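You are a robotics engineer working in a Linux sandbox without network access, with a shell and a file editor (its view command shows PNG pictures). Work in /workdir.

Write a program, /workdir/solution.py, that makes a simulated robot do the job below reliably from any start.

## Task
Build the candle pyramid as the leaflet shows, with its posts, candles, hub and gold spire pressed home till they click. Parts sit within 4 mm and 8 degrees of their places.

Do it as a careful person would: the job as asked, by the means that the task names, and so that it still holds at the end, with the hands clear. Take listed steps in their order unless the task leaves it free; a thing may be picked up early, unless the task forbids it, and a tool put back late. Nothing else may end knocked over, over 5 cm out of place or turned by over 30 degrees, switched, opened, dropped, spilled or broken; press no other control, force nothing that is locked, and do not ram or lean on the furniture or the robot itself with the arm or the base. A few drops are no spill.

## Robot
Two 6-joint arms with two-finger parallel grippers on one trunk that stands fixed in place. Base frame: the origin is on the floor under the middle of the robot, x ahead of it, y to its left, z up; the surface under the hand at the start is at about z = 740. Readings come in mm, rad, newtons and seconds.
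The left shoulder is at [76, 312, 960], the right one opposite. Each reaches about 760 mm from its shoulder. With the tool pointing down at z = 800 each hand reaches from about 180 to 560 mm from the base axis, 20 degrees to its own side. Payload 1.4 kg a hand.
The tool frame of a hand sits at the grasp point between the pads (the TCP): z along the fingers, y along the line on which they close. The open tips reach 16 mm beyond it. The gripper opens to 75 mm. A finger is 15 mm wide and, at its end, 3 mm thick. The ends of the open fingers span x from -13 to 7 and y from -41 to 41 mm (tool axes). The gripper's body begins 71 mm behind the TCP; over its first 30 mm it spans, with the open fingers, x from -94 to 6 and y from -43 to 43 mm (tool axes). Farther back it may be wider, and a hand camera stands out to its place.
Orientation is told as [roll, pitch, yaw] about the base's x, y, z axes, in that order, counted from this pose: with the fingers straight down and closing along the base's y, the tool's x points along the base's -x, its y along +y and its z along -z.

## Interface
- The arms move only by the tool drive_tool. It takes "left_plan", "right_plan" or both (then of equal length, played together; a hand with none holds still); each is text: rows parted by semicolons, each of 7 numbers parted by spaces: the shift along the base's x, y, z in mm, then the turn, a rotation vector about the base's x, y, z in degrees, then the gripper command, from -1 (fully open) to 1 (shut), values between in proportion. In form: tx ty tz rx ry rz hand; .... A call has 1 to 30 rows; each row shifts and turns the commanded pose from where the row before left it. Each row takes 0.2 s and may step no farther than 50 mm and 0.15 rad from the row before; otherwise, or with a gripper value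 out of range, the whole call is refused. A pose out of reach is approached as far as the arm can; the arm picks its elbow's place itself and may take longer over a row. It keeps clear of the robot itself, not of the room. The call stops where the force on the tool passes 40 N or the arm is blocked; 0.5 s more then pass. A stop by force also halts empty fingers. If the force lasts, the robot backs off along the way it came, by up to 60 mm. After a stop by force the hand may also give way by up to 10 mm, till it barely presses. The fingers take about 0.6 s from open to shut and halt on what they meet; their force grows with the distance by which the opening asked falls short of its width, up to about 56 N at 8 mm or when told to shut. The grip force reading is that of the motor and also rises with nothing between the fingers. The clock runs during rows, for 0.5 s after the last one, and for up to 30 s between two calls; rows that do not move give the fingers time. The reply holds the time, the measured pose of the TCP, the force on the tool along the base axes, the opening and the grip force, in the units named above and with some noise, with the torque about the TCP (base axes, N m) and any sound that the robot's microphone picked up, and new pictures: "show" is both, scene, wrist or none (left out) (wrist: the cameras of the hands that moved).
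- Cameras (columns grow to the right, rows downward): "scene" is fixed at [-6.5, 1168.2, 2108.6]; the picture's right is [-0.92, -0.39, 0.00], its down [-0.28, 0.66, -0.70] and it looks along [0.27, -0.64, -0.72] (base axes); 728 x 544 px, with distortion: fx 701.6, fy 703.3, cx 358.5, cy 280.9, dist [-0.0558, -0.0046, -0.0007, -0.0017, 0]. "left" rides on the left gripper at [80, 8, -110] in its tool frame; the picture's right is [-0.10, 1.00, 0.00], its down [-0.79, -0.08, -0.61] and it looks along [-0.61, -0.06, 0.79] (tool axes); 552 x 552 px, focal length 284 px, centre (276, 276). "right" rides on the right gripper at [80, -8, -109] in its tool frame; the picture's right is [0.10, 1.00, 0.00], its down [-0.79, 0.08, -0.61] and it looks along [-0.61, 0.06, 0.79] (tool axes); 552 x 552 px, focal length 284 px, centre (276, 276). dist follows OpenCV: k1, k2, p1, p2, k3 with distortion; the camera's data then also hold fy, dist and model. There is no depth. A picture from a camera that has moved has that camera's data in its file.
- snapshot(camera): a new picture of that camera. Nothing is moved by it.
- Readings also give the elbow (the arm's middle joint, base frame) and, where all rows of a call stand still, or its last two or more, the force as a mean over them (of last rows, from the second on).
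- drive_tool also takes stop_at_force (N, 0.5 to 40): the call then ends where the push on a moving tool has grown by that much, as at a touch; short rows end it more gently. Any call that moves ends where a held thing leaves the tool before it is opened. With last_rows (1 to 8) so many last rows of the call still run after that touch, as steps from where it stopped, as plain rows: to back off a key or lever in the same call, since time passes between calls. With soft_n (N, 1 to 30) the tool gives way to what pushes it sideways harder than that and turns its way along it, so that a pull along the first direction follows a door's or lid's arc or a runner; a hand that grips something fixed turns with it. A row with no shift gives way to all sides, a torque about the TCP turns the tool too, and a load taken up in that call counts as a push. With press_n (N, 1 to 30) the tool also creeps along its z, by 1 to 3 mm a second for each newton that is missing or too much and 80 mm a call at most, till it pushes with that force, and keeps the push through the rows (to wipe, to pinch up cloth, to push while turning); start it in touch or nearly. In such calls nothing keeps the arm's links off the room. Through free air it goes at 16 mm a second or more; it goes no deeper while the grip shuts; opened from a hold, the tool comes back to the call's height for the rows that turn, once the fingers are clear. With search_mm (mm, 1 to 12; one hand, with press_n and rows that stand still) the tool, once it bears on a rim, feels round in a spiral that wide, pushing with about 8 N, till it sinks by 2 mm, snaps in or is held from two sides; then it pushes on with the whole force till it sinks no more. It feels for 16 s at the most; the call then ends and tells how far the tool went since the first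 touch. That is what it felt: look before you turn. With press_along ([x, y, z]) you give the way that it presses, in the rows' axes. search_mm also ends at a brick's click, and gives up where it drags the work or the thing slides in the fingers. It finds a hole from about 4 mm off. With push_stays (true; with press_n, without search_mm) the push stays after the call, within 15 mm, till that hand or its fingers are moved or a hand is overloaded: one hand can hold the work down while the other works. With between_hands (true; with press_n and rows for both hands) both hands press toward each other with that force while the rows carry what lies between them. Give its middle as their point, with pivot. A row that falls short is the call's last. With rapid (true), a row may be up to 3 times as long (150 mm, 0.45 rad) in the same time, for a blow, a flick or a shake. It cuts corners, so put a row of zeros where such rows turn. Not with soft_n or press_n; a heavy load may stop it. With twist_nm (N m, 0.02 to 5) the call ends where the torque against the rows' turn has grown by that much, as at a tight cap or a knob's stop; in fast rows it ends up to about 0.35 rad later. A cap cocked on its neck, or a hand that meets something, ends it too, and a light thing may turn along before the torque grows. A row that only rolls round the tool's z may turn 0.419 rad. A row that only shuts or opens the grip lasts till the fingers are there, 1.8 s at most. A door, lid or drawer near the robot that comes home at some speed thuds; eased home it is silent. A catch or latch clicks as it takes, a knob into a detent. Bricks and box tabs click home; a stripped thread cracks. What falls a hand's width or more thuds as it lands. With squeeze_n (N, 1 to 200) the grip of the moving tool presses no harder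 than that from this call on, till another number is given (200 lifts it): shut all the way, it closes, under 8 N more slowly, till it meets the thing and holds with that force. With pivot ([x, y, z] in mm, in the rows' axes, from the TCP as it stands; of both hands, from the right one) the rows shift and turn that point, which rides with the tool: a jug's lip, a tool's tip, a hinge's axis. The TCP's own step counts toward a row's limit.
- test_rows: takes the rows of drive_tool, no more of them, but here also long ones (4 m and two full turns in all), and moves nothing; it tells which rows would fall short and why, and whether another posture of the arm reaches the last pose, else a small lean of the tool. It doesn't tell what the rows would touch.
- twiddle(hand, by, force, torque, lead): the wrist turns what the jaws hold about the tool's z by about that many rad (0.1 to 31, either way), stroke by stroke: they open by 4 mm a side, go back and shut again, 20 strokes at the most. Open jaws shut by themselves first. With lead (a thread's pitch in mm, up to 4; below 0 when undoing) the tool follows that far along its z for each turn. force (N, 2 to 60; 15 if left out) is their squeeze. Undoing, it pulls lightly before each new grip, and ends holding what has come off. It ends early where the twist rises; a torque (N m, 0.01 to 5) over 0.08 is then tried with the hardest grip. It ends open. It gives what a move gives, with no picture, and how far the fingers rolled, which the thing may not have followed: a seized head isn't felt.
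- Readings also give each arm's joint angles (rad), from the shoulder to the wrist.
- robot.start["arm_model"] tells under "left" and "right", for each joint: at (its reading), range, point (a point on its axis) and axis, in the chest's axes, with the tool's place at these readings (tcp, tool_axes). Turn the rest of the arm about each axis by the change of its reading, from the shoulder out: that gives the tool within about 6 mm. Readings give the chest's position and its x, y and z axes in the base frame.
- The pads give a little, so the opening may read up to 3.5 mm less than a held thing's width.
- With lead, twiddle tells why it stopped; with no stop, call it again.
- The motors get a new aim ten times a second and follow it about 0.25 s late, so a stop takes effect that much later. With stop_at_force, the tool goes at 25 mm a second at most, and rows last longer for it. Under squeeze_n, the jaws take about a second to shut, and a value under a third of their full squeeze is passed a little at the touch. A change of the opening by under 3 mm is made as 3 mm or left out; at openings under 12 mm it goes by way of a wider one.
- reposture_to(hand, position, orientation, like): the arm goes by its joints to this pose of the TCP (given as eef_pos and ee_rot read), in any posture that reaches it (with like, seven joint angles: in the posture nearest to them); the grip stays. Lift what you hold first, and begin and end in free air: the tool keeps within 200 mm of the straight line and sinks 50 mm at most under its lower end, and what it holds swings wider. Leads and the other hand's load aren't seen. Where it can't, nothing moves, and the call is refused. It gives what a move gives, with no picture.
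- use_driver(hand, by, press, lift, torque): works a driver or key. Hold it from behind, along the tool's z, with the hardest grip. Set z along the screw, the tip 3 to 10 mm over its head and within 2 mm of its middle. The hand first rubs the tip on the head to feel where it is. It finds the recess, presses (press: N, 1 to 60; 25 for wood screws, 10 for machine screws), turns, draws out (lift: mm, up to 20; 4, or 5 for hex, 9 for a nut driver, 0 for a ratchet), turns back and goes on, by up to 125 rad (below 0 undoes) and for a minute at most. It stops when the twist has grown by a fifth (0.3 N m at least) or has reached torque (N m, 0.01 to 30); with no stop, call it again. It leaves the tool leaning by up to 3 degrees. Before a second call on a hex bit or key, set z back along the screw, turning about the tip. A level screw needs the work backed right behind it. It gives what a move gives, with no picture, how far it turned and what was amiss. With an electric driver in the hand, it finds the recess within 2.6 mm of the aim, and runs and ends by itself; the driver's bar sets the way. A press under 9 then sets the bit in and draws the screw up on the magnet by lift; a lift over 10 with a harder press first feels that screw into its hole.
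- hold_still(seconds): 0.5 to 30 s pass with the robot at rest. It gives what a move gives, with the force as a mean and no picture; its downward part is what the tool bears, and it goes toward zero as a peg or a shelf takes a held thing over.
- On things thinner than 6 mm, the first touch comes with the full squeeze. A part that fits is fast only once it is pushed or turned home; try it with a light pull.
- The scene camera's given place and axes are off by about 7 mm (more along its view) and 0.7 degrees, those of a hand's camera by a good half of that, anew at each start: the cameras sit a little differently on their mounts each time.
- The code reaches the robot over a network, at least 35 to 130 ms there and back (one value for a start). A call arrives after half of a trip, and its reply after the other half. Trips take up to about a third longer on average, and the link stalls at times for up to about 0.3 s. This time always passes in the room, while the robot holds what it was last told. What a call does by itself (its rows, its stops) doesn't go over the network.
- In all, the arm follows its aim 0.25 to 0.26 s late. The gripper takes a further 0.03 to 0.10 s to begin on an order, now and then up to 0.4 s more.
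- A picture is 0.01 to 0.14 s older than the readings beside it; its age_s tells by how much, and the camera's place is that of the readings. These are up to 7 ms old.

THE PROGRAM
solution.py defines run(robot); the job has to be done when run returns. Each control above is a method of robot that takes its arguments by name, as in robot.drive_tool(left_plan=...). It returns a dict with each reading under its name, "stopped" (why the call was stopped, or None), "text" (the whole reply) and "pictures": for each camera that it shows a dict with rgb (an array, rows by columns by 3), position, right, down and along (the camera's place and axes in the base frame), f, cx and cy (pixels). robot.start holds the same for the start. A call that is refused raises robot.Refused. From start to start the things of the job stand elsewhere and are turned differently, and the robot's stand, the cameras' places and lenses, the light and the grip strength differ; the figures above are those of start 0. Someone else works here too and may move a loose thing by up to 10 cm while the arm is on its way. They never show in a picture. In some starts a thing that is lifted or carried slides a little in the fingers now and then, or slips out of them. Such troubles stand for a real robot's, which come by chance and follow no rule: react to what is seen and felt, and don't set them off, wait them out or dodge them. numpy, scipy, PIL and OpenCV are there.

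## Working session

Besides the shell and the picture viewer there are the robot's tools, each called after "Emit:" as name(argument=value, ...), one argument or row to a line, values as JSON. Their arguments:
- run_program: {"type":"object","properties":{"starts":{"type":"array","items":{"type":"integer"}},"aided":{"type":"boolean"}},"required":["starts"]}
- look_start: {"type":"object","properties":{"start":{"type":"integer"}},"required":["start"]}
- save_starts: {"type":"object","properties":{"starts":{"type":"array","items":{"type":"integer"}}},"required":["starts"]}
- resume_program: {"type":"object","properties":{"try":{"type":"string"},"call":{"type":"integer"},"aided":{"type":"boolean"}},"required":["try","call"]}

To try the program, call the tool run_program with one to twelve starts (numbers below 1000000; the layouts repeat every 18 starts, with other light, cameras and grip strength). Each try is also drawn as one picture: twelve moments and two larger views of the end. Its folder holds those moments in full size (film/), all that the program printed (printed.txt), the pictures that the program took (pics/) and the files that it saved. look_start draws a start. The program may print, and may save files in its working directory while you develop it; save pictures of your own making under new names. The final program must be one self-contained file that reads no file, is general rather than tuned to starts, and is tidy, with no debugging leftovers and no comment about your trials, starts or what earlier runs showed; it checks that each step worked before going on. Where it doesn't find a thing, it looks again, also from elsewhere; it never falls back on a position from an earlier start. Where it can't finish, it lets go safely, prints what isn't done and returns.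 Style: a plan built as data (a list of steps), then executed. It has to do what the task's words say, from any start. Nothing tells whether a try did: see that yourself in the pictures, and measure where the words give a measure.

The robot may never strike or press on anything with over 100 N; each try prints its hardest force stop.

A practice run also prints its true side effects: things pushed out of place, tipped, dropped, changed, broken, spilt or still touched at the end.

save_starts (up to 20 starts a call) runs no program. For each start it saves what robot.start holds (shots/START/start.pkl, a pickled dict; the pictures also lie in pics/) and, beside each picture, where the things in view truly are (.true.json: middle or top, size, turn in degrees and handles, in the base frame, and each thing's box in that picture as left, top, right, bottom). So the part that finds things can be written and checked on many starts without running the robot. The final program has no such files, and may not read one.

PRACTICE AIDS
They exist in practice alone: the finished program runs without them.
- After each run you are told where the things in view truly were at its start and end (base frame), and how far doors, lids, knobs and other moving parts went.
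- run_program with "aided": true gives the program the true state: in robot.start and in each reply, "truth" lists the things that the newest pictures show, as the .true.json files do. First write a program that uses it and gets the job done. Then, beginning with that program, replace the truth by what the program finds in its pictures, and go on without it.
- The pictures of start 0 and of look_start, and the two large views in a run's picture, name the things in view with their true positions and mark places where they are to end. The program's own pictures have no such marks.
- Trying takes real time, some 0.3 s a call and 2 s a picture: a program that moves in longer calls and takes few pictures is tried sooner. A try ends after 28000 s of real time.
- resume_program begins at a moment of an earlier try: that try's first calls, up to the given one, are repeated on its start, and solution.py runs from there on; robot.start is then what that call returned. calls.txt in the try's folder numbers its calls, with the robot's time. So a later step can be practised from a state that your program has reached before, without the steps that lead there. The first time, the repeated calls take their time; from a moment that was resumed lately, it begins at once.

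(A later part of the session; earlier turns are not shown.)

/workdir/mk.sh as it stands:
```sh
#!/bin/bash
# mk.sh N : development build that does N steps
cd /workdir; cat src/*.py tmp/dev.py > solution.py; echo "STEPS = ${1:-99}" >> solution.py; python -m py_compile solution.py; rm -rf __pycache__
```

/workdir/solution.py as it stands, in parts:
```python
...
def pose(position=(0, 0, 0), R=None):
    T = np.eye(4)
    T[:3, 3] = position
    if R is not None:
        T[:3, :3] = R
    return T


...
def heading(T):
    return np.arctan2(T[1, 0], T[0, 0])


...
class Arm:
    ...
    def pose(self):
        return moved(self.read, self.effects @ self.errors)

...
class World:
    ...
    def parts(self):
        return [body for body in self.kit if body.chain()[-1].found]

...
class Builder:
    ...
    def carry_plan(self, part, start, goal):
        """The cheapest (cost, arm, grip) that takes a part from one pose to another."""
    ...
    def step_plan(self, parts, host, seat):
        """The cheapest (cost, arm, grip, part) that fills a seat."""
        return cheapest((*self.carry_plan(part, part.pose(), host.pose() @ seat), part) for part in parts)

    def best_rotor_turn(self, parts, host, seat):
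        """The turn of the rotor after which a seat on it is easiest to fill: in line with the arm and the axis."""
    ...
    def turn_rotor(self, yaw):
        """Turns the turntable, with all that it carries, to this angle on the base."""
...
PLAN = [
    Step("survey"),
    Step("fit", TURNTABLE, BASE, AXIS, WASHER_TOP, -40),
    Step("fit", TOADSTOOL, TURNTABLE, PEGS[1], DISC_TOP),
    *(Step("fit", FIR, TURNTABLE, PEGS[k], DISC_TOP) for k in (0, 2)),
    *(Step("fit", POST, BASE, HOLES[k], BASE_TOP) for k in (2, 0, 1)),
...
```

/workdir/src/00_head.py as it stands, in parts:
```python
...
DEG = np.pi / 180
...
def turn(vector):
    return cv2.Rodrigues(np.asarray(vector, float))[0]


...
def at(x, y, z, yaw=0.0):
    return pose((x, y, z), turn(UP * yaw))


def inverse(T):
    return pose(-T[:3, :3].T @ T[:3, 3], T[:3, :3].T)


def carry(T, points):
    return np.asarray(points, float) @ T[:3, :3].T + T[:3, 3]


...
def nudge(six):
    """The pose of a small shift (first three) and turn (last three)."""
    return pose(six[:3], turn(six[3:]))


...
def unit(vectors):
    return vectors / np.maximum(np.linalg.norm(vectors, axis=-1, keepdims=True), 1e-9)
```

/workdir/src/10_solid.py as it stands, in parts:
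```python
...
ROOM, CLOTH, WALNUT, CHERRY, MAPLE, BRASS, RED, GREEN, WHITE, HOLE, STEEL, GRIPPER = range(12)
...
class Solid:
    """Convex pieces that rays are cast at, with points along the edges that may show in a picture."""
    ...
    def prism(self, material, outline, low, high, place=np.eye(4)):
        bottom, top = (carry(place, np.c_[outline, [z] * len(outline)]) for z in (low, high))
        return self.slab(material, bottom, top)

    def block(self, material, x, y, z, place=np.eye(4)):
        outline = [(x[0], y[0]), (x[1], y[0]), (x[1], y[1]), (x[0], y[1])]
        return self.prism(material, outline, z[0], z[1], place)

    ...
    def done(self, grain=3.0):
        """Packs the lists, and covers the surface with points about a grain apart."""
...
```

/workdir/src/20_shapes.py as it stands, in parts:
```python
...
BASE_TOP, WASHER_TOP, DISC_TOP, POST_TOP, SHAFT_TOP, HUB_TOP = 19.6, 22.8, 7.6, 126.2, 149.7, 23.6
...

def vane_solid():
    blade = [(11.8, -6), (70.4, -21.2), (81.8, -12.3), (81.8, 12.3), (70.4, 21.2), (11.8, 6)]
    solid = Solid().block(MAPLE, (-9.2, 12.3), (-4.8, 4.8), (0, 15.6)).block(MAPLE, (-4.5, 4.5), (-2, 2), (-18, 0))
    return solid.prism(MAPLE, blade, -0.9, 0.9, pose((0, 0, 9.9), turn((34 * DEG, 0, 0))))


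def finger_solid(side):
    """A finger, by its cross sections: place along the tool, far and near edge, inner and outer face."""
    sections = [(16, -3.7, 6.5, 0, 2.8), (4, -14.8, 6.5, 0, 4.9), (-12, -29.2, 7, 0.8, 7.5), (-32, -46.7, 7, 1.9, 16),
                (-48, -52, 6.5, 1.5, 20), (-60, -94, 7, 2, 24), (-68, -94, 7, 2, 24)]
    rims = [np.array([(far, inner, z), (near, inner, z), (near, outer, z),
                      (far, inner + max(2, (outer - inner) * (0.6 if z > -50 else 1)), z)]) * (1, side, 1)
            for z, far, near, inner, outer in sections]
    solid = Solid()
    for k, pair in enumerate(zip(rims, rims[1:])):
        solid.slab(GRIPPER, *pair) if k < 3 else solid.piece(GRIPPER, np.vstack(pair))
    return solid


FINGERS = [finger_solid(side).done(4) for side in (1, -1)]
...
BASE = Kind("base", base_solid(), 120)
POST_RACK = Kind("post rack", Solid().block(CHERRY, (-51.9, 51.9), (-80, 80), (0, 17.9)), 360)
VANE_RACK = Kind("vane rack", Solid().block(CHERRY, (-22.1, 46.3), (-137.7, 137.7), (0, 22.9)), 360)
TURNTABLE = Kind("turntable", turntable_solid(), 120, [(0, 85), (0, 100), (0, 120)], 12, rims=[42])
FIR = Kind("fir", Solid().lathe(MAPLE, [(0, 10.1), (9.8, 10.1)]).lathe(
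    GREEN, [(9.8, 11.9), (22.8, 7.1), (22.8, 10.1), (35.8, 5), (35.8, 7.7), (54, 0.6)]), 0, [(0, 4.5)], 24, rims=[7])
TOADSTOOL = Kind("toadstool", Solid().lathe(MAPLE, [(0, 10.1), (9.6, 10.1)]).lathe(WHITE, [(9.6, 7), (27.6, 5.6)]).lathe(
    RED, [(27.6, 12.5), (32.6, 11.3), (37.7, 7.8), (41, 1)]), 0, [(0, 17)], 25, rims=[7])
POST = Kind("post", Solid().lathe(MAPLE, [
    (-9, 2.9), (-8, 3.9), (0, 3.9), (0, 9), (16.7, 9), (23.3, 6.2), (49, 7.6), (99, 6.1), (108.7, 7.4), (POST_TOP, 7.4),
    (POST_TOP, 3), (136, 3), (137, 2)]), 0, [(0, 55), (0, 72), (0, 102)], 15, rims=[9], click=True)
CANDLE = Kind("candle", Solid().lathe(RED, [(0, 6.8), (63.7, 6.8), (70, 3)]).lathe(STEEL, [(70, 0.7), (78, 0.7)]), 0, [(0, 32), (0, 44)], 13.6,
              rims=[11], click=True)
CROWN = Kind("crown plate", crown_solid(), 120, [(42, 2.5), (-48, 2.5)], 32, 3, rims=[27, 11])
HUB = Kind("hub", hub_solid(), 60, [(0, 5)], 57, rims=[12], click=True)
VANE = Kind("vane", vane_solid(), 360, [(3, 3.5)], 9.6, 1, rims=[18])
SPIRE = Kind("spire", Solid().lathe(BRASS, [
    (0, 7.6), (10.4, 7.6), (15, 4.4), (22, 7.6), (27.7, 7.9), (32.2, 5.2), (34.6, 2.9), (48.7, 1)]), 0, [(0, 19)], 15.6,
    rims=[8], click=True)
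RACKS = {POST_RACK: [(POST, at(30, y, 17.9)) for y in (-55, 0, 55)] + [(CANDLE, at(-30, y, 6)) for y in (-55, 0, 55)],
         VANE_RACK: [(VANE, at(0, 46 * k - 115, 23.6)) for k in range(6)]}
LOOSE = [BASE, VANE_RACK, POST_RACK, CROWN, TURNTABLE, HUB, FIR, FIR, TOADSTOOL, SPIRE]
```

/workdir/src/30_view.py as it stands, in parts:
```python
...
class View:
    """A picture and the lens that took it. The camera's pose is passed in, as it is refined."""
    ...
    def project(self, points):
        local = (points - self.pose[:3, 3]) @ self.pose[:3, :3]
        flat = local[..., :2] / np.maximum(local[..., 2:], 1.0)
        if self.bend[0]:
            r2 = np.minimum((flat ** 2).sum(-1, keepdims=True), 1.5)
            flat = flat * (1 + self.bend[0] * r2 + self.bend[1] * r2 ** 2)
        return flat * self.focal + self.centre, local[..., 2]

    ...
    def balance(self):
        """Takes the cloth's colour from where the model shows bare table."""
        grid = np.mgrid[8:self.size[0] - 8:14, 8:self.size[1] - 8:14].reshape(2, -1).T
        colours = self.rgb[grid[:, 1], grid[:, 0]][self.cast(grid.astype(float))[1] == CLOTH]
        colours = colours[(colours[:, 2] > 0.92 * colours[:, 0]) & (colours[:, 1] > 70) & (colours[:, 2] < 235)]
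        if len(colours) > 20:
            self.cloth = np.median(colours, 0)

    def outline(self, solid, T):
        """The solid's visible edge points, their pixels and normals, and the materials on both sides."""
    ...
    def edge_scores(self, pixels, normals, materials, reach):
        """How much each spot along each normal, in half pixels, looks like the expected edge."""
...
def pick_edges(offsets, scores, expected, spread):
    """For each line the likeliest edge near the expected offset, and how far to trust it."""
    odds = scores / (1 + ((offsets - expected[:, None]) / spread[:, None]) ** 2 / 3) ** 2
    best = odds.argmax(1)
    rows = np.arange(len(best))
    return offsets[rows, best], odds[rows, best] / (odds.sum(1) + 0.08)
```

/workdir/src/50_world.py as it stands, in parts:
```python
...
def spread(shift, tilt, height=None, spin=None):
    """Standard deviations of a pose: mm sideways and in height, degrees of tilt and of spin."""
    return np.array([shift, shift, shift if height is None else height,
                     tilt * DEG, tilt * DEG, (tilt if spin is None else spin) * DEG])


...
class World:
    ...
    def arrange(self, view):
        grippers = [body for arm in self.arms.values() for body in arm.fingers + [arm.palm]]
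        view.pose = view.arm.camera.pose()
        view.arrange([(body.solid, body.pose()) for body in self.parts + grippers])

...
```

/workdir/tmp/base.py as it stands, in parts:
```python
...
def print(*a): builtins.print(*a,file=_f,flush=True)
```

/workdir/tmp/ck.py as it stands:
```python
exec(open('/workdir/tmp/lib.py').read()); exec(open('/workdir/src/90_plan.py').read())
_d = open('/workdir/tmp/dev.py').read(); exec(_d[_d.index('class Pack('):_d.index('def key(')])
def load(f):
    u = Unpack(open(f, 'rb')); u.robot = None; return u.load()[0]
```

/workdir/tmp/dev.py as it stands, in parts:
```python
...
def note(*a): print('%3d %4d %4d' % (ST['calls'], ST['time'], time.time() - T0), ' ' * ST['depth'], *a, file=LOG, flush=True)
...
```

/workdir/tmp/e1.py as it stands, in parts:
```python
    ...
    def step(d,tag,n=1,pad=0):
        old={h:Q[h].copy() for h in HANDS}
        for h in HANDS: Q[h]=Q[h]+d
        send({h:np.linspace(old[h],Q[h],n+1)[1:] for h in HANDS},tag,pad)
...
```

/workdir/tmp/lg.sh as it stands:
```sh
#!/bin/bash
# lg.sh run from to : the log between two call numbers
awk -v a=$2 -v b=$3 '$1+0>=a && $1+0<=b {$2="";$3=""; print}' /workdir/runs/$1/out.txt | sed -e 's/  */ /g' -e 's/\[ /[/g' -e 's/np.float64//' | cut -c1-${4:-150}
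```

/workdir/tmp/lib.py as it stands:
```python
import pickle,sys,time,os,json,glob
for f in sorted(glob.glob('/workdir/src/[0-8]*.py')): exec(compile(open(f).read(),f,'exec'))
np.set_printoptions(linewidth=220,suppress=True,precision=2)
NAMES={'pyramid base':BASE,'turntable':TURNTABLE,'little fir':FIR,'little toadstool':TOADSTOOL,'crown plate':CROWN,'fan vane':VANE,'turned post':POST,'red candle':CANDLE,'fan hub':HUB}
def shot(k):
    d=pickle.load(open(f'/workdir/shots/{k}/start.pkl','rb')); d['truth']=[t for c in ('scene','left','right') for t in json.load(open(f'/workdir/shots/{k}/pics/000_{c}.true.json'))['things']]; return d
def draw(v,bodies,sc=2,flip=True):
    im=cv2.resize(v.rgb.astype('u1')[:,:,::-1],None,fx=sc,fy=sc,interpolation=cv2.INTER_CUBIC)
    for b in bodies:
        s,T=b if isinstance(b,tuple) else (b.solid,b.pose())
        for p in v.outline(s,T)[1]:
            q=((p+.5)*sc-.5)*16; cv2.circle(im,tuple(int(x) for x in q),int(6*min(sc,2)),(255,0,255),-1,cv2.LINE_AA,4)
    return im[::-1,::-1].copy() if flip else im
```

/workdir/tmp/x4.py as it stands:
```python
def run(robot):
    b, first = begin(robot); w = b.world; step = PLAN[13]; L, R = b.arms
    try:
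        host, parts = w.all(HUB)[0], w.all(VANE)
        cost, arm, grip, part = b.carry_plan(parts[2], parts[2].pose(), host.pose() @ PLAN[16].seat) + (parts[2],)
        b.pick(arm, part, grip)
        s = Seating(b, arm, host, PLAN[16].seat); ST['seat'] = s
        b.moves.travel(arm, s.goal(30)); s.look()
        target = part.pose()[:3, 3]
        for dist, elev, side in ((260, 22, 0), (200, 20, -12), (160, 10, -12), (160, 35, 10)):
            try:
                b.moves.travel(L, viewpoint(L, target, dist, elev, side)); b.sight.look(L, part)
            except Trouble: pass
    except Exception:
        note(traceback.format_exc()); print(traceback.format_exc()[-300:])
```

Emit:
resume_program(
  try="017_start3",
  call=376,
)

```text
start 3: the program crashed; ended at 664 s after 0 calls; force stops 0; side effects: none; picture: runs/018_start3/film.png
truly, at the start (base frame, mm): pyramid base middle [458.0, -18.0, 772.0], turned -89.0 degrees; turntable middle [550.0, 150.0, 821.0], turned -90.0 degrees; little fir middle [363.0, 290.0, 767.0], turned -83.0 degrees; little fir middle [278.0, 149.0, 767.0], turned -90.0 degrees; little toadstool middle [395.0, 187.0, 760.0], turned -107.0 degrees; crown plate middle [616.0, -296.0, 745.0], turned -120.0 degrees; fan vane middle [383.0, -267.0, 766.0], turned 0.0 degrees; fan vane middle [383.0, -313.0, 766.0], turned 0.0 degrees; fan vane middle [383.0, -359.0, 766.0], turned 0.0 degrees; fan vane middle [383.0, -405.0, 766.0], turned 0.0 degrees; fan vane middle [383.0, -451.0, 766.0], turned 0.0 degrees; fan vane middle [383.0, -497.0, 766.0], turned 0.0 degrees; turned post middle [517.0, 361.0, 821.0], turned -83.0 degrees; red candle middle [457.0, 354.0, 781.0], turned -83.0 degrees; turned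 post middle [523.0, 306.0, 821.0], turned -83.0 degrees; red candle middle [464.0, 299.0, 781.0], turned -83.0 degrees
truly, at the end (base frame, mm): pyramid base middle [458.0, -18.0, 772.0], turned -89.0 degrees; turntable middle [458.0, -18.0, 844.0], turned -174.0 degrees; little fir middle [486.0, -30.0, 798.0], turned 88.0 degrees; little fir middle [433.0, -36.0, 798.0], turned -119.0 degrees; little toadstool middle [454.0, 13.0, 791.0], turned -176.0 degrees; crown plate middle [475.0, -18.0, 890.0], turned -89.0 degrees; fan vane middle [383.0, -267.0, 766.0], turned 0.0 degrees; fan vane middle [383.0, -313.0, 766.0], turned 0.0 degrees; fan vane middle [383.0, -359.0, 766.0], turned 0.0 degrees; fan vane middle [383.0, -405.0, 766.0], turned 0.0 degrees; fan vane middle [383.0, -451.0, 766.0], turned 0.0 degrees; fan vane middle [383.0, -497.0, 766.0], turned 0.0 degrees; red candle middle [501.0, 59.0, 797.0], turned -139.0 degrees; turned post middle [524.0, -17.0, 824.0], turned -158.0 degrees; red candle middle [370.0, -20.0, 797.0], turned -126.0 degrees; turned post middle [424.0, 39.0, 824.0], turned -118.0 degrees
Traceback (most recent call last):
  File "solution.py", line 1827, in run
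    b, first = begin(robot); w = b.world; step = PLAN[13]; L, R = b.arms
               ~~~~~^^^^^^^
  File "solution.py", line 1813, in begin
    f = sorted(glob.glob('/workdir/runs/*/ck_%s.pkl' % key((st['time'], st['left_eef_pos'], st['right_eef_pos']))))[-1]
        ~~~~~~~~~~~~~~~~~~~~~~~~~~~~~~~~~~~~~~~~~~~~~~~~~~~~~~~~~~~~~~~~~~~~~~~~~~~~~~~~~~~~~~~~~~~~~~~~~~~~~~~~~~~^^^^
IndexError: list index out of range
```

```bash
cd /workdir && ls runs/017_start3/ck_6*; sed -n '374,378p' runs/017_start3/calls.txt | cut -c1-150; tail -3 runs/018_start3/calls.txt | cut -c1-200; ls runs/018_start3; tail -3 runs/018_start3/printed.txt
```

```text
runs/017_start3/ck_620.3_284_329_998_495_-15_949.pkl
runs/017_start3/ck_664.1_283_328_998_456_-20_983.pkl
374 662.6 s drive_tool
375 662.8 s snapshot
376 664.1 s drive_tool
377 667.9 s drive_tool
378 668.0 s snapshot
374 662.6 s drive_tool
375 662.8 s snapshot
376 664.1 s drive_tool
calls.txt
film
film.png
out.txt
printed.txt
solution.py
    f = sorted(glob.glob('/workdir/runs/*/ck_%s.pkl' % key((st['time'], st['left_eef_pos'], st['right_eef_pos']))))[-1]
        ~~~~~~~~~~~~~~~~~~~~~~~~~~~~~~~~~~~~~~~~~~~~~~~~~~~~~~~~~~~~~~~~~~~~~~~~~~~~~~~~~~~~~~~~~~~~~~~~~~~~~~~~~~~^^^^
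IndexError: list index out of range
```

```bash
cd /workdir && python - <<'EOF'
s = open('tmp/dev.py').read()
a = s.index("        f = sorted(glob.glob('/workdir/runs/*/ck_%s.pkl'"); b = s.index("\n", a)
s = s[:a] + '''        now = np.r_[st['time'], st['left_eef_pos'], st['right_eef_pos']]
        far = lambda f: np.abs(np.float64(os.path.basename(f)[3:-4].split('_')) - now).max()
        f = min(sorted(glob.glob('/workdir/runs/*/ck_*.pkl'), reverse=True), key=far); note('resume', f, now); assert far(f) < 4, now''' + s[b:]
open('tmp/dev.py', 'w').write(s)
EOF
./mk.sh 1; cat tmp/x4.py >> solution.py
```

```text
(no output)
```

Emit:
resume_program(
  try="017_start3",
  call=376,
)

```text
start 3: the program ran to its end; ended at 667 s after 1 calls; force stops 0; side effects: none; picture: runs/019_start3/film.png
truly, at the start (base frame, mm): pyramid base middle [458.0, -18.0, 772.0], turned -89.0 degrees; turntable middle [550.0, 150.0, 821.0], turned -90.0 degrees; little fir middle [363.0, 290.0, 767.0], turned -83.0 degrees; little fir middle [278.0, 149.0, 767.0], turned -90.0 degrees; little toadstool middle [395.0, 187.0, 760.0], turned -107.0 degrees; crown plate middle [616.0, -296.0, 745.0], turned -120.0 degrees; fan vane middle [383.0, -267.0, 766.0], turned 0.0 degrees; fan vane middle [383.0, -313.0, 766.0], turned 0.0 degrees; fan vane middle [383.0, -359.0, 766.0], turned 0.0 degrees; fan vane middle [383.0, -405.0, 766.0], turned 0.0 degrees; fan vane middle [383.0, -451.0, 766.0], turned 0.0 degrees; fan vane middle [383.0, -497.0, 766.0], turned 0.0 degrees; turned post middle [517.0, 361.0, 821.0], turned -83.0 degrees; red candle middle [457.0, 354.0, 781.0], turned -83.0 degrees; turned post middle [523.0, 306.0, 821.0], turned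 -83.0 degrees; red candle middle [464.0, 299.0, 781.0], turned -83.0 degrees
truly, at the end (base frame, mm): pyramid base middle [458.0, -18.0, 772.0], turned -89.0 degrees; turntable middle [458.0, -18.0, 844.0], turned -174.0 degrees; little fir middle [486.0, -30.0, 798.0], turned 88.0 degrees; little fir middle [433.0, -36.0, 798.0], turned -119.0 degrees; little toadstool middle [454.0, 13.0, 791.0], turned -176.0 degrees; crown plate middle [475.0, -18.0, 890.0], turned -89.0 degrees; fan vane middle [383.0, -267.0, 766.0], turned 0.0 degrees; fan vane middle [383.0, -313.0, 766.0], turned 0.0 degrees; fan vane middle [383.0, -359.0, 766.0], turned 0.0 degrees; fan vane middle [383.0, -405.0, 766.0], turned 0.0 degrees; fan vane middle [383.0, -451.0, 766.0], turned 0.0 degrees; fan vane middle [383.0, -497.0, 766.0], turned 0.0 degrees; turned post middle [426.0, -76.0, 824.0], turned -115.0 degrees; red candle middle [501.0, 59.0, 797.0], turned -139.0 degrees; turned post middle [524.0, -17.0, 824.0], turned -158.0 degrees; red candle middle [370.0, -20.0, 797.0], turned -126.0 degrees
^^^^^^^^^^^^^^^^^^^^^^^^^^^^^^^^^^^^^^^^^^^^^^
  File "solution.py", line 1733, in g
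    try: r = f(self, *a, **k)
             ~^^^^^^^^^^^^^^^
  File "solution.py", line 1171, in travel
    raise Trouble(f"the {arm.name} arm finds no clear way")
<run_path>.Trouble: the left arm finds no clear way
```

```bash
cd /workdir && python - <<'EOF'
s = open('tmp/x4.py').read()
s = s.replace("        cost, arm, grip, part = b.carry_plan(parts[2], parts[2].pose(), host.pose() @ PLAN[16].seat) + (parts[2],)\n",
"        b.turn_rotor(heading(b.rotor.local) + b.best_rotor_turn(parts, host, step.seat)); cost, arm, grip, part = b.step_plan(parts, host, step.seat)\n").replace("PLAN[16]", "step")
open('tmp/x4.py', 'w').write(s)
EOF
./mk.sh 1; cat tmp/x4.py >> solution.py
```

```text
(no output)
```

Emit:
resume_program(
  try="017_start3",
  call=376,
)

```text
start 3: the program ran to its end; ended at 711 s after 29 calls; force stops 0; side effects: py vane3 is still touched; picture: runs/020_start3/film.png
truly, at the start (base frame, mm): pyramid base middle [458.0, -18.0, 772.0], turned -89.0 degrees; turntable middle [550.0, 150.0, 821.0], turned -90.0 degrees; little fir middle [363.0, 290.0, 767.0], turned -83.0 degrees; little fir middle [278.0, 149.0, 767.0], turned -90.0 degrees; little toadstool middle [395.0, 187.0, 760.0], turned -107.0 degrees; crown plate middle [616.0, -296.0, 745.0], turned -120.0 degrees; fan vane middle [383.0, -267.0, 766.0], turned 0.0 degrees; fan vane middle [383.0, -313.0, 766.0], turned 0.0 degrees; fan vane middle [383.0, -359.0, 766.0], turned 0.0 degrees; fan vane middle [383.0, -405.0, 766.0], turned 0.0 degrees; fan vane middle [383.0, -451.0, 766.0], turned 0.0 degrees; fan vane middle [383.0, -497.0, 766.0], turned 0.0 degrees; turned post middle [517.0, 361.0, 821.0], turned -83.0 degrees; red candle middle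 [457.0, 354.0, 781.0], turned -83.0 degrees; turned post middle [523.0, 306.0, 821.0], turned -83.0 degrees; red candle middle [464.0, 299.0, 781.0], turned -83.0 degrees
truly, at the end (base frame, mm): pyramid base middle [458.0, -18.0, 772.0], turned -89.0 degrees; turntable middle [458.0, -18.0, 844.0], turned 96.0 degrees; crown plate middle [475.0, -18.0, 890.0], turned -89.0 degrees; fan vane middle [383.0, -267.0, 766.0], turned 0.0 degrees; fan vane middle [383.0, -313.0, 766.0], turned 0.0 degrees; fan vane middle [383.0, -359.0, 766.0], turned 0.0 degrees; fan vane middle [514.0, -4.0, 973.0], turned 33.0 degrees; fan vane middle [383.0, -451.0, 766.0], turned 0.0 degrees; fan vane middle [383.0, -497.0, 766.0], turned 0.0 degrees; turned post middle [426.0, -76.0, 824.0], turned -115.0 degrees; turned post middle [524.0, -17.0, 824.0], turned -158.0 degrees; turned post middle [424.0, 39.0, 824.0], turned -118.0 degrees; red candle middle [504.0, -93.0, 797.0], turned -82.0 degrees; fan hub middle [458.0, -18.0, 930.0], turned -24.0 degrees; gold spire middle [593.0, -461.0, 765.0], turned -102.0 degrees; leaflet middle [784.0, 60.0, 873.0], turned -77.0 degrees
```

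```bash
cd /workdir && tmp/lg.sh 020_start3 398 430 130; python tmp/zoom.py tmp/a.png 4 55 vane $(ls runs/020_start3/p04*.pkl | tail -4)
```

```text
398 travel right <467.4 -11.4 985.1 p44 h35> [-2.11 0.87 4.5 ] q3 1.51
399 look right vane 0.64/35 hub 0.83/167 OFF [-1.64 2.77 34.87] tilt 0.3 hand [9.82 -0.07 16.53]
400 travel left <381.2 46.8 1058.6 p50 h-36> [0.5 0.04 -0.45] q3 1.79
401 look left vane 0.67/63 base 0.83/37
402 !! left hand out of reach, approached as far as the arm can: row 4 (row 4: the arm would meet the other arm; short by 16.0 mm 
402 TROUBLE the left arm stopped short
403 travel left <448.6 1.4 1018.0 p62 h-48> [0.31 4.57 6.82] q3 1.86
404 look left vane 0.59/74
405 !! left hand out of reach, approached as far as the arm can: row 2 (row 2: the arm would meet the other arm; short by 6.0 mm a
405 TROUBLE the left arm stopped short
```

```bash
cd /workdir && python tmp/zoom.py tmp/a.png 5 80 vane runs/020_start3/p0401.pkl runs/020_start3/p0404.pkl
```

```text
(no output)
```

View /workdir/tmp/a.png

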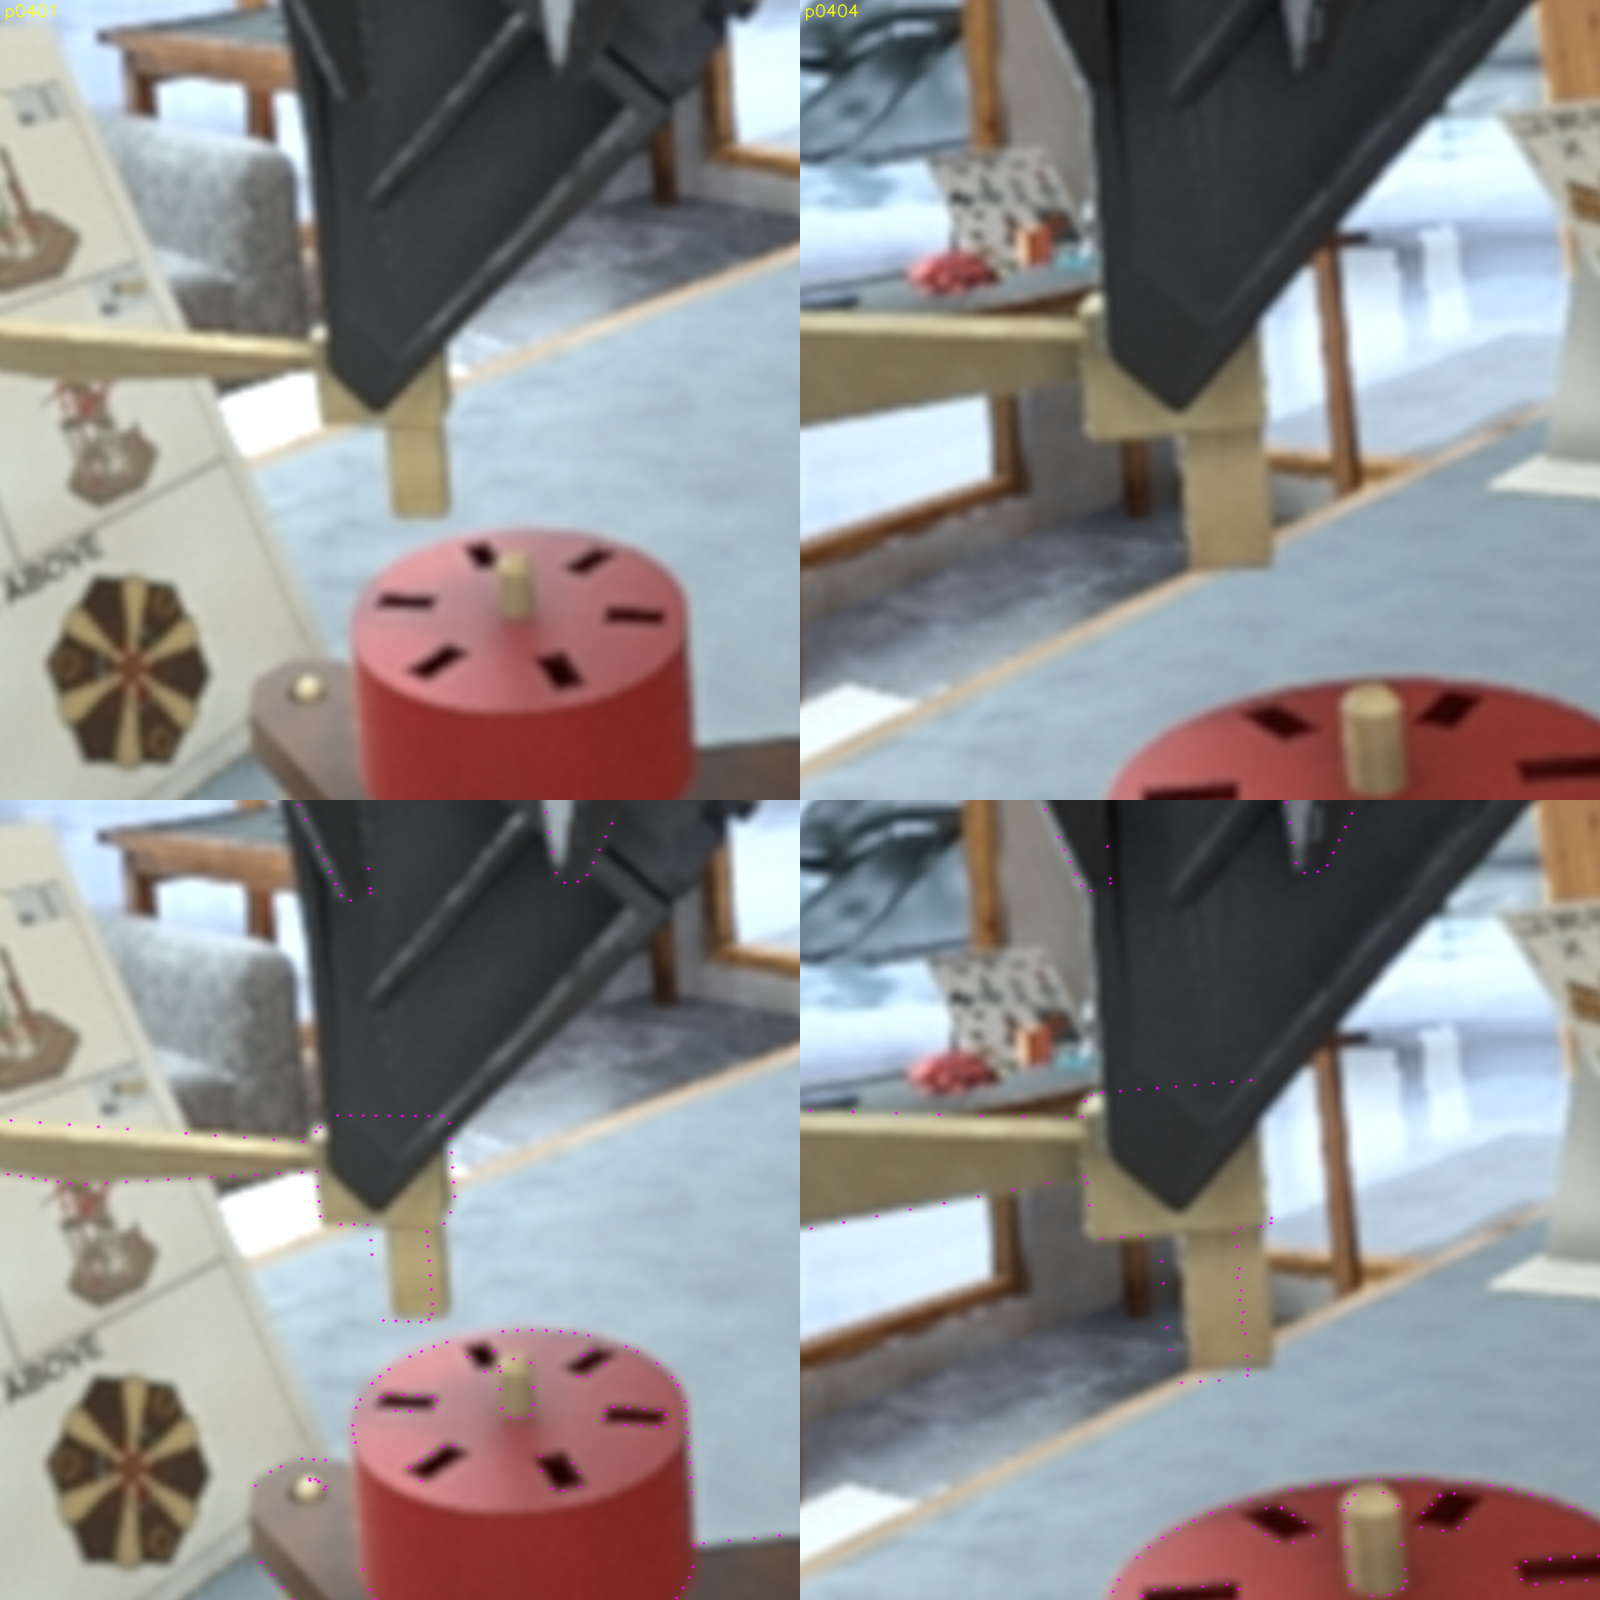

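```bash
cd /workdir && cat > tmp/vfit.py <<'EOF'
exec(open('/workdir/tmp/lib.py').read())
from scipy.optimize import least_squares
KINDS = {k.name: k for k in (BASE, POST_RACK, VANE_RACK, TURNTABLE, FIR, TOADSTOOL, POST, CANDLE, CROWN, HUB, VANE, SPIRE)}
def line(self, a, b):
    a, b = np.asarray(a, float), np.asarray(b, float); self.points += [a + (b - a) * (k + .5) / 10 for k in range(10)]; self.tangents += [unit(b - a)] * 10
Solid.line = line
P0 = dict(x0=-5, x1=16.7, hw=4.9, h=15.6, tl=10, tw=2.2, td=16.5, bx0=16, by0=6, bx1=74.6, by1=21.2, bx2=86, by2=12.3, bt=.9, bz=9.9, ba=34, bp=0)
SIG = dict(x0=.01, x1=3, hw=.15, h=2, tl=1, tw=.5, td=2, bx0=.5, by0=2, bx1=4, by1=3, bx2=4, by2=3, bt=.5, bz=2, ba=4, bp=4)
def make(p, done=True):
    blade = [(p['bx0'], -p['by0']), (p['bx1'], -p['by1']), (p['bx2'], -p['by2']), (p['bx2'], p['by2']), (p['bx1'], p['by1']), (p['bx0'], p['by0'])]
    s = Solid().block(MAPLE, (p['x0'], p['x1']), (-p['hw'], p['hw']), (0, p['h'])).block(MAPLE, (p['x0'], p['x0'] + p['tl']), (-p['tw'], p['tw']), (-p['td'], 0))
    s.prism(MAPLE, blade, -p['bt'], p['bt'], pose((0, 0, p['bz']), turn((0, -p['bp'] * DEG, 0)) @ turn((p['ba'] * DEG, 0, 0))))
    return s.done(30) if done else np.array(s.points)
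data = []
R = '/workdir/runs/'
def add(f, mode):
    rgb, arm, cam, tool, gap, parts, truth = pickle.load(open(R + f, 'rb'))
    v = View(dict(rgb=rgb, f=283.8, cx=276, cy=276, position=cam[:3, 3], right=cam[:3, 0], down=cam[:3, 1], along=cam[:3, 2]))
    others = [(KINDS[n].solid, T) for n, T, q, l in parts if n != 'vane'] + [(fi, tool @ at(0, s * gap / 2, 0)) for s, fi in zip((1, -1), FINGERS)]
    vanes = [T for n, T, q, l in parts if n == 'vane']; hub = [T for n, T, q, l in parts if n == 'hub'][0]
    T = min(vanes, key=lambda T: np.linalg.norm(T[:3, 3] - hub[:3, 3])) @ at(-4.2, 0, 0); sig = np.r_[1.5, 1, 1, [1.5 * DEG] * 3]
    if mode == 'side':
        t2 = pickle.load(open(R + '020_start3/p0399.pkl', 'rb'))[3]; others += [(fi, t2 @ at(0, s * 4.5, 0)) for s, fi in zip((1, -1), FINGERS)]
    if mode.startswith('seat'):
        seats = [hub @ at(0, 0, 0, k * 60 * DEG) @ at(20, 0, HUB_TOP) for k in range(6)]
        T = min(seats, key=lambda S: np.linalg.norm(S[:3, 3] - T[:3, 3])) if mode == 'seat' else seats[int(mode[4])]; sig = np.r_[.3, .3, .3, 1 * DEG, 1.5 * DEG, 2 * DEG]
    data.append([v, others, T, sig, np.zeros(6), f])
for f in ('020_start3/p0401', '020_start3/p0404'): add(f + '.pkl', 'side')
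for f in ('020_start3/p0399', '017_start3/p0398', '017_start3/p0400', '017_start0/p0404', '017_start0/p0406', '017_start0/p0532', '017_start9/p0394'):
    if os.path.exists(R + f + '.pkl'): add(f + '.pkl', 'hand')
for f in ('017_start3/p0456', '017_start3/p0462', '017_start0/p0459', '017_start0/p0465', '017_start0/p0520', '017_start9/p0449'): add(f + '.pkl', 'seat')
p = dict(P0); keys = list(P0)
for it, width in enumerate((3, 2, 1.3, 1, .8)):
    s = make(p); obs = []
    for v, others, T, sig, d, f in data:
        Tn = T @ nudge(d); v.arrange(others + [(s, Tn)]); v.balance()
        pts, px, nr, mat = v.outline(s, Tn); idx = cKDTree(carry(Tn, s.points)).query(pts)[1]
        o, sc = v.edge_scores(px, nr, mat, 6); found, trust = pick_edges(o, sc, np.zeros(len(px)), np.full(len(px), width))
        obs.append((idx, px + nr * found[:, None], nr, np.sqrt(trust)))
    def res(x):
        q = dict(zip(keys, x)); pts = make(q, False); r = [(x[:len(keys)] - [P0[k] for k in keys]) / [SIG[k] for k in keys]]
        for i, ((v, _, T, sig, _, _), (idx, tg, nr, w)) in enumerate(zip(data, obs)):
            d = x[len(keys) + 6 * i:][:6]; r += [d / sig, ((v.project(carry(T @ nudge(d), pts[idx]))[0] - tg) * nr).sum(1) * w / .6]
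        return np.concatenate(r)
    x = least_squares(res, np.r_[[p[k] for k in keys], np.concatenate([d[4] for d in data])], loss='soft_l1', max_nfev=6, x_scale='jac').x
    p = dict(zip(keys, x))
    for i, d in enumerate(data): d[4] = x[len(keys) + 6 * i:][:6]
    print({k: round(float(v), 2) for k, v in p.items()})
for d, o in zip(data, obs): print(d[5], d[4][:3], d[4][3:] / DEG, '%.2f' % (o[3] ** 2).mean())
ims = []
for v, others, T, sig, d, f in data[:4] + data[-4:]:
    Tn = T @ nudge(d); v.arrange(others + [(s, Tn)]); c = v.project(carry(Tn, (15, 0, 3)))[0].astype(int).clip(55, 496); sc = 4
    ims.append(draw(v, [(s, Tn)], sc, False)[(c[1] - 55) * sc:(c[1] + 55) * sc, (c[0] - 55) * sc:(c[0] + 55) * sc][::-1, ::-1])
cv2.imwrite('/workdir/tmp/a.png', np.vstack([np.hstack(ims[:4]), np.hstack(ims[4:])]))
EOF
time python tmp/vfit.py
```

```text
Traceback (most recent call last):
  File "/workdir/tmp/vfit.py", line 38, in <module>
    o, sc = v.edge_scores(px, nr, mat, 6); found, trust = pick_edges(o, sc, np.zeros(len(px)), np.full(len(px), width))
            ~~~~~~~~~~~~~^^^^^^^^^^^^^^^^
  File "/workdir/src/30_view.py", line 117, in edge_scores
    rgb = (self.sample(line + aside) + self.sample(line - aside)) / 2
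           ~~~~~~~~~~~^^^^^^^^^^^^^^
  File "/workdir/src/30_view.py", line 50, in sample
    return cv2.remap(self.rgb, pixels[..., 0], pixels[..., 1], cv2.INTER_CUBIC, borderMode=cv2.BORDER_REPLICATE).clip(0)
           ~~~~~~~~~^^^^^^^^^^^^^^^^^^^^^^^^^^^^^^^^^^^^^^^^^^^^^^^^^^^^^^^^^^^^^^^^^^^^^^^^^^^^^^^^^^^^^^^^^^^^
cv2.error: OpenCV(4.12.0) /io/opencv/modules/imgproc/src/imgwarp.cpp:1703: error: (-215:Assertion failed) !_map1.empty() in function 'remap'


real	0m0.663s
user	0m0.744s
sys	0m0.065s
```

View /workdir/tmp/a.png

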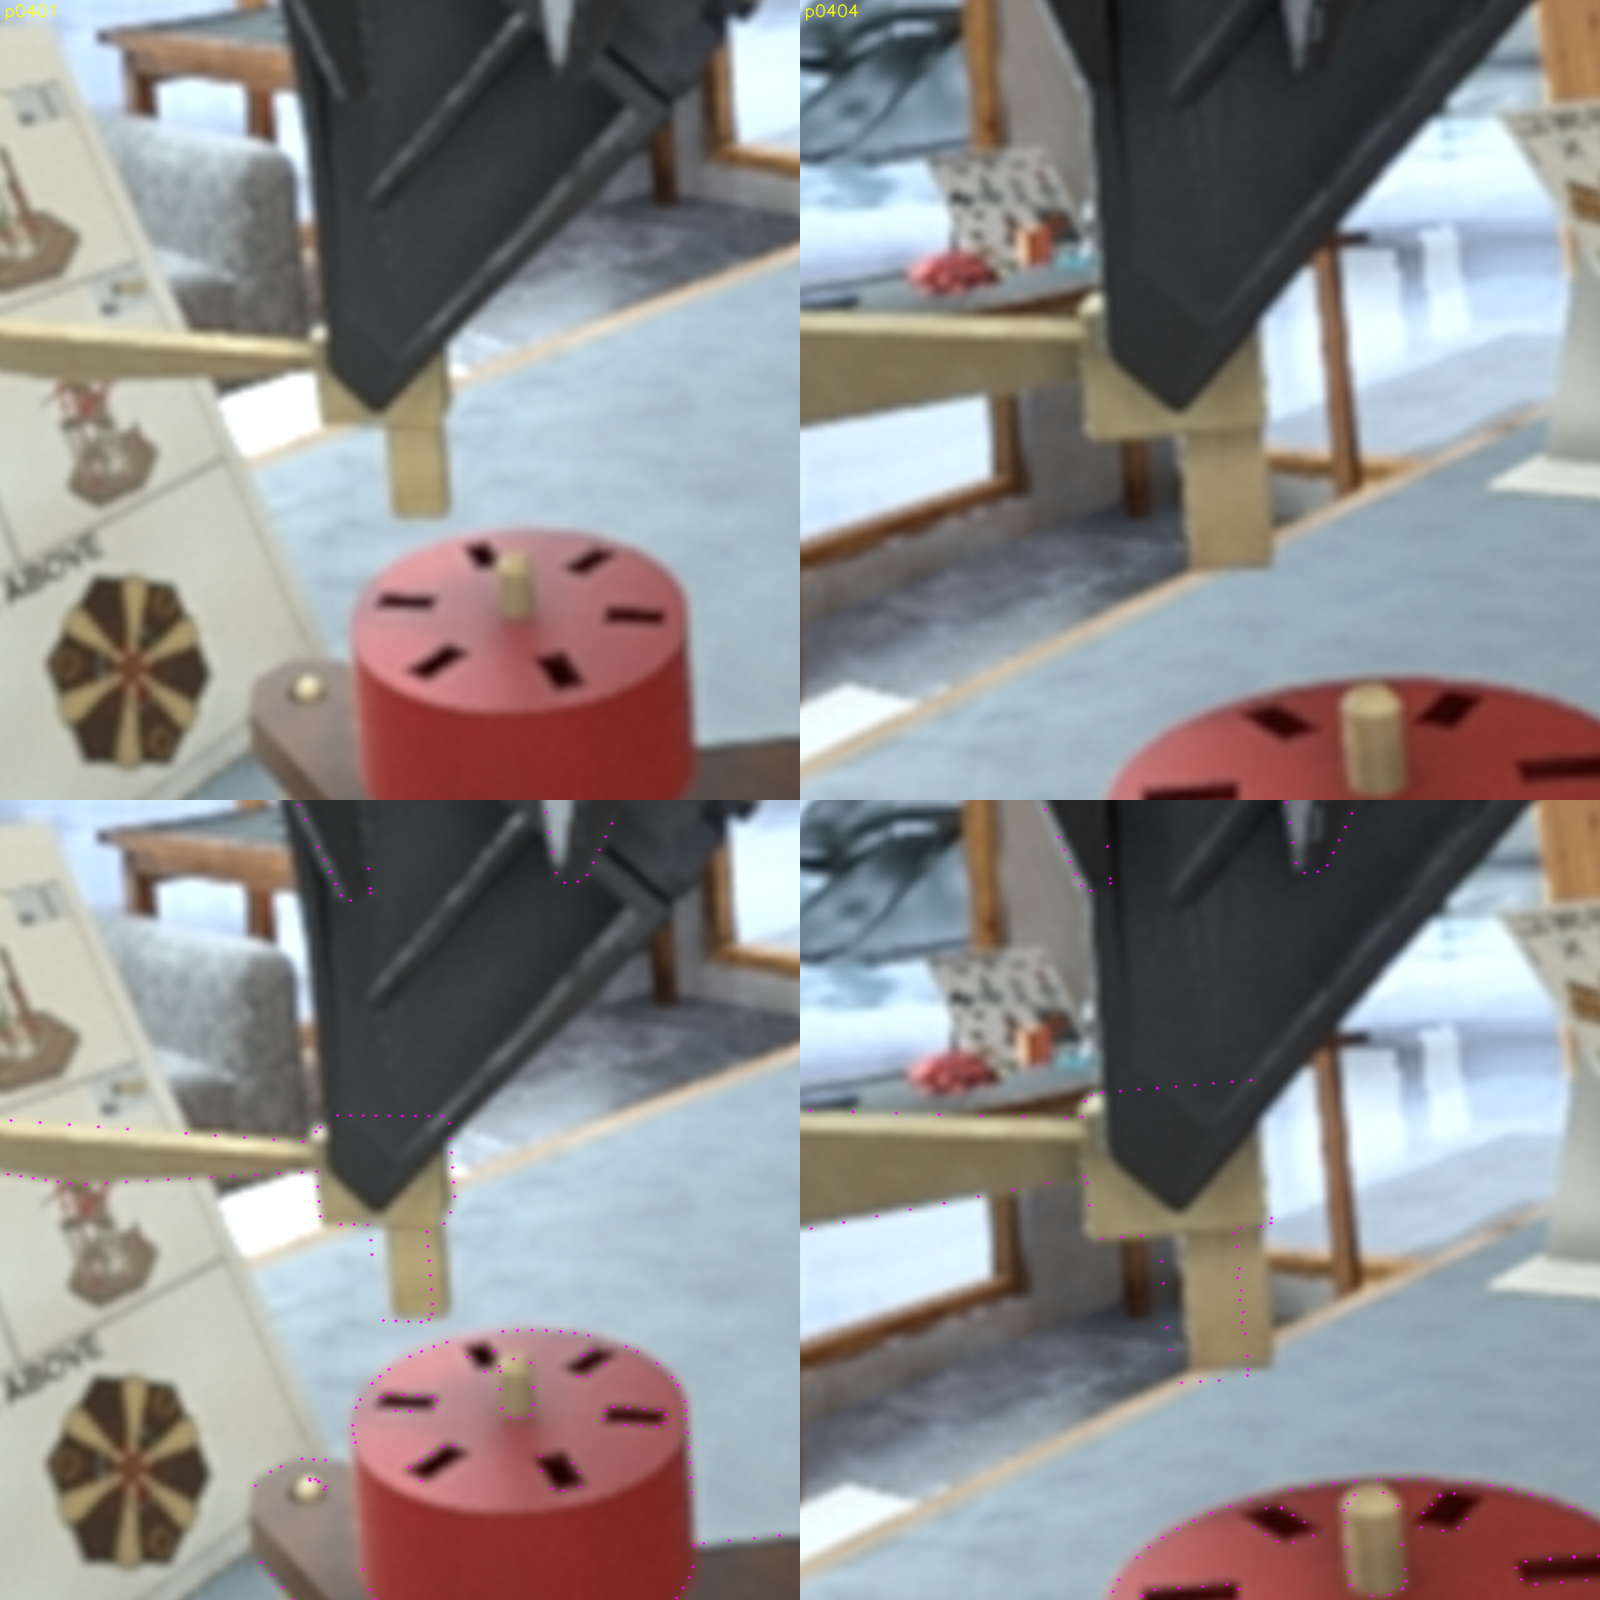

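```bash
cd /workdir && sed -i "s/vanes = \[T for n, T, q, l in parts if n == 'vane'\]; /vanes = [T for n, T, q, l in parts if l] or [T for n, T, q, l in parts if n == 'vane']; /" tmp/vfit.py && time python tmp/vfit.py | tail -18
```

```text
{'x0': -5.0, 'x1': 15.9, 'hw': 5.05, 'h': 15.44, 'tl': 10.13, 'tw': 2.28, 'td': 16.62, 'bx0': 16.0, 'by0': 6.41, 'bx1': 72.24, 'by1': 20.94, 'bx2': 84.26, 'by2': 12.0, 'bt': 1.15, 'bz': 10.06, 'ba': 35.1, 'bp': -0.62}
{'x0': -5.0, 'x1': 15.79, 'hw': 5.07, 'h': 15.14, 'tl': 10.06, 'tw': 2.28, 'td': 16.62, 'bx0': 15.99, 'by0': 6.63, 'bx1': 72.65, 'by1': 21.05, 'bx2': 84.52, 'by2': 12.12, 'bt': 0.98, 'bz': 10.12, 'ba': 34.88, 'bp': -0.56}
{'x0': -5.0, 'x1': 15.75, 'hw': 5.08, 'h': 15.24, 'tl': 10.07, 'tw': 2.27, 'td': 16.6, 'bx0': 15.99, 'by0': 6.51, 'bx1': 73.26, 'by1': 21.11, 'bx2': 84.62, 'by2': 12.19, 'bt': 1.0, 'bz': 10.14, 'ba': 34.71, 'bp': -0.62}
020_start3/p0401.pkl [ 0.9   0.35 -0.39] [-0.73 -1.34  0.85] 0.80
020_start3/p0404.pkl [ 1.32 -0.33 -0.45] [-1.61 -0.56 -1.46] 0.79
020_start3/p0399.pkl [ 0.29 -0.09 -0.1 ] [-0.64 -0.52 -0.29] 0.64
017_start3/p0398.pkl [ 0.   -0.34 -0.36] [-0.63 -0.28 -0.86] 0.59
017_start3/p0400.pkl [-0.02 -0.43 -0.04] [-1.   -0.92 -2.87] 0.61
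017_start0/p0404.pkl [-0.44 -0.34  0.02] [-1.69 -1.39 -0.12] 0.74
017_start0/p0406.pkl [ 0.09 -0.3  -0.19] [-1.   -1.43 -0.18] 0.74
017_start0/p0532.pkl [ 0.12 -0.26 -0.39] [-1.   -1.61 -0.07] 0.78
017_start9/p0394.pkl [-0.22 -0.29  0.13] [-0.63 -0.82  0.13] 0.73
017_start3/p0456.pkl [0.11 0.   0.37] [-0.08  0.56  0.26] 0.57
017_start3/p0462.pkl [ 0.24 -0.16  0.49] [0.09 0.57 0.53] 0.54
017_start0/p0459.pkl [0.13 0.1  0.49] [0.03 0.65 0.38] 0.81
017_start0/p0465.pkl [0.23 0.35 0.56] [0.96 0.19 0.44] 0.75
017_start0/p0520.pkl [0.31 0.1  0.43] [0.32 0.83 0.27] 0.78
017_start9/p0449.pkl [0.27 0.14 0.49] [0.43 1.21 0.31] 0.75
real	0m6.065s
user	0m8.417s
sys	0m0.148s
```

```bash
cd /workdir && python - <<'EOF'
def sub(f, a, b, n=1):
    s = open(f).read(); assert a in s, (f, a); open(f, 'w').write(s.replace(a, b, n))
s = open('src/20_shapes.py').read(); a = s.index('def vane_solid'); b = s.index('def finger_solid')
s = s[:a] + '''def vane_solid():
    blade = [(16, -6.5), (73.4, -21.1), (84.8, -12.2), (84.8, 12.2), (73.4, 21.1), (16, 6.5)]
    solid = Solid().block(MAPLE, (-5, 16), (-5, 5), (0, 15.6)).block(MAPLE, (-5, 5), (-2.25, 2.25), (-16.5, 0))
    return solid.prism(MAPLE, blade, -1, 1, pose((0, 0, 10.2), turn((35 * DEG, 0, 0))))


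''' + s[b:]
s = s.replace("[(3, 3.5)], 9.6, 1, rims=[18]", "[(6, 3.5)], 10, 1, rims=[16.5]").replace("at(0, 46 * k - 115, 23.6)", "at(-4.2, 46 * k - 115, 23.6)")
open('src/20_shapes.py', 'w').write(s)
EOF
cat > tmp/vrack.py <<'EOF'
exec(open('/workdir/tmp/lib.py').read())
from scipy.optimize import least_squares
KINDS = {k.name: k for k in (BASE, POST_RACK, VANE_RACK, TURNTABLE, FIR, TOADSTOOL, POST, CANDLE, CROWN, HUB, VANE, SPIRE)}
data = []
for f in sorted(glob.glob('/workdir/runs/017_start*/p0*.pkl')):
    if not (int(f[-8:-4]) < 12 or 315 < int(f[-8:-4]) < 402): continue
    rgb, arm, cam, tool, gap, parts, truth = pickle.load(open(f, 'rb'))
    rack = [(T, q) for n, T, q, l in parts if n == 'vane rack']
    if not rack or not rack[0][1] or rack[0][1][1] < 40 or any(l for n, T, q, l in parts if n == 'vane'): continue
    v = View(dict(rgb=rgb, f=283.8, cx=276, cy=276, position=cam[:3, 3], right=cam[:3, 0], down=cam[:3, 1], along=cam[:3, 2]))
    data.append((v, [(KINDS[n].solid, T) for n, T, q, l in parts if 'vane' not in n] + [(fi, tool @ at(0, s * gap / 2, 0)) for s, fi in zip((1, -1), FINGERS)], rack[0][0]))
print(len(data)); x = np.zeros(6 + 6 * len(data))
def poses(x, i):
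    T = data[i][2] @ nudge(x[6 + 6 * i:][:6]); return [(VANE_RACK.solid, T)] + [(VANE.solid, T @ at(-4.2, 46 * k - 115, 23.6) @ nudge(x[:6])) for k in range(6)]
for width in (2, 1.2, .8):
    obs = []
    for i, (v, others, _) in enumerate(data):
        ps = poses(x, i); v.arrange(others + ps); v.balance()
        for j, (s, T) in enumerate(ps):
            pts, px, nr, mat = v.outline(s, T)
            if len(px) < 5: continue
            o, sc = v.edge_scores(px, nr, mat, 6); found, trust = pick_edges(o, sc, np.zeros(len(px)), np.full(len(px), width))
            obs.append((i, j, carry(inverse(T), pts), px + nr * found[:, None], nr, np.sqrt(trust)))
    def res(x):
        P = [poses(x, i) for i in range(len(data))]
        return np.concatenate([x[6:] / np.tile(spread(1.5, .3), len(data))] + [((data[i][0].project(carry(P[i][j][1], p))[0] - tg) * nr).sum(1) * w / .6 for i, j, p, tg, nr, w in obs])
    x = least_squares(res, x, loss='soft_l1', max_nfev=4, x_scale='jac').x; print(x[:3], x[3:6] / DEG, np.mean(np.concatenate([o[5] ** 2 for o in obs if o[1]])))
EOF
time python tmp/vrack.py
```

```text
19
[ 0.03  0.02 -0.03] [-0.21  0.17  0.09] 0.5567000672045124
[ 0.4  -0.09  0.21] [-1.9   1.22  0.29] 0.5753949463532586
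[0.32 0.16 0.72] [-2.57  2.21  0.13] 0.6454291461719871
real	0m7.261s
user	0m9.440s
sys	0m0.148s
```

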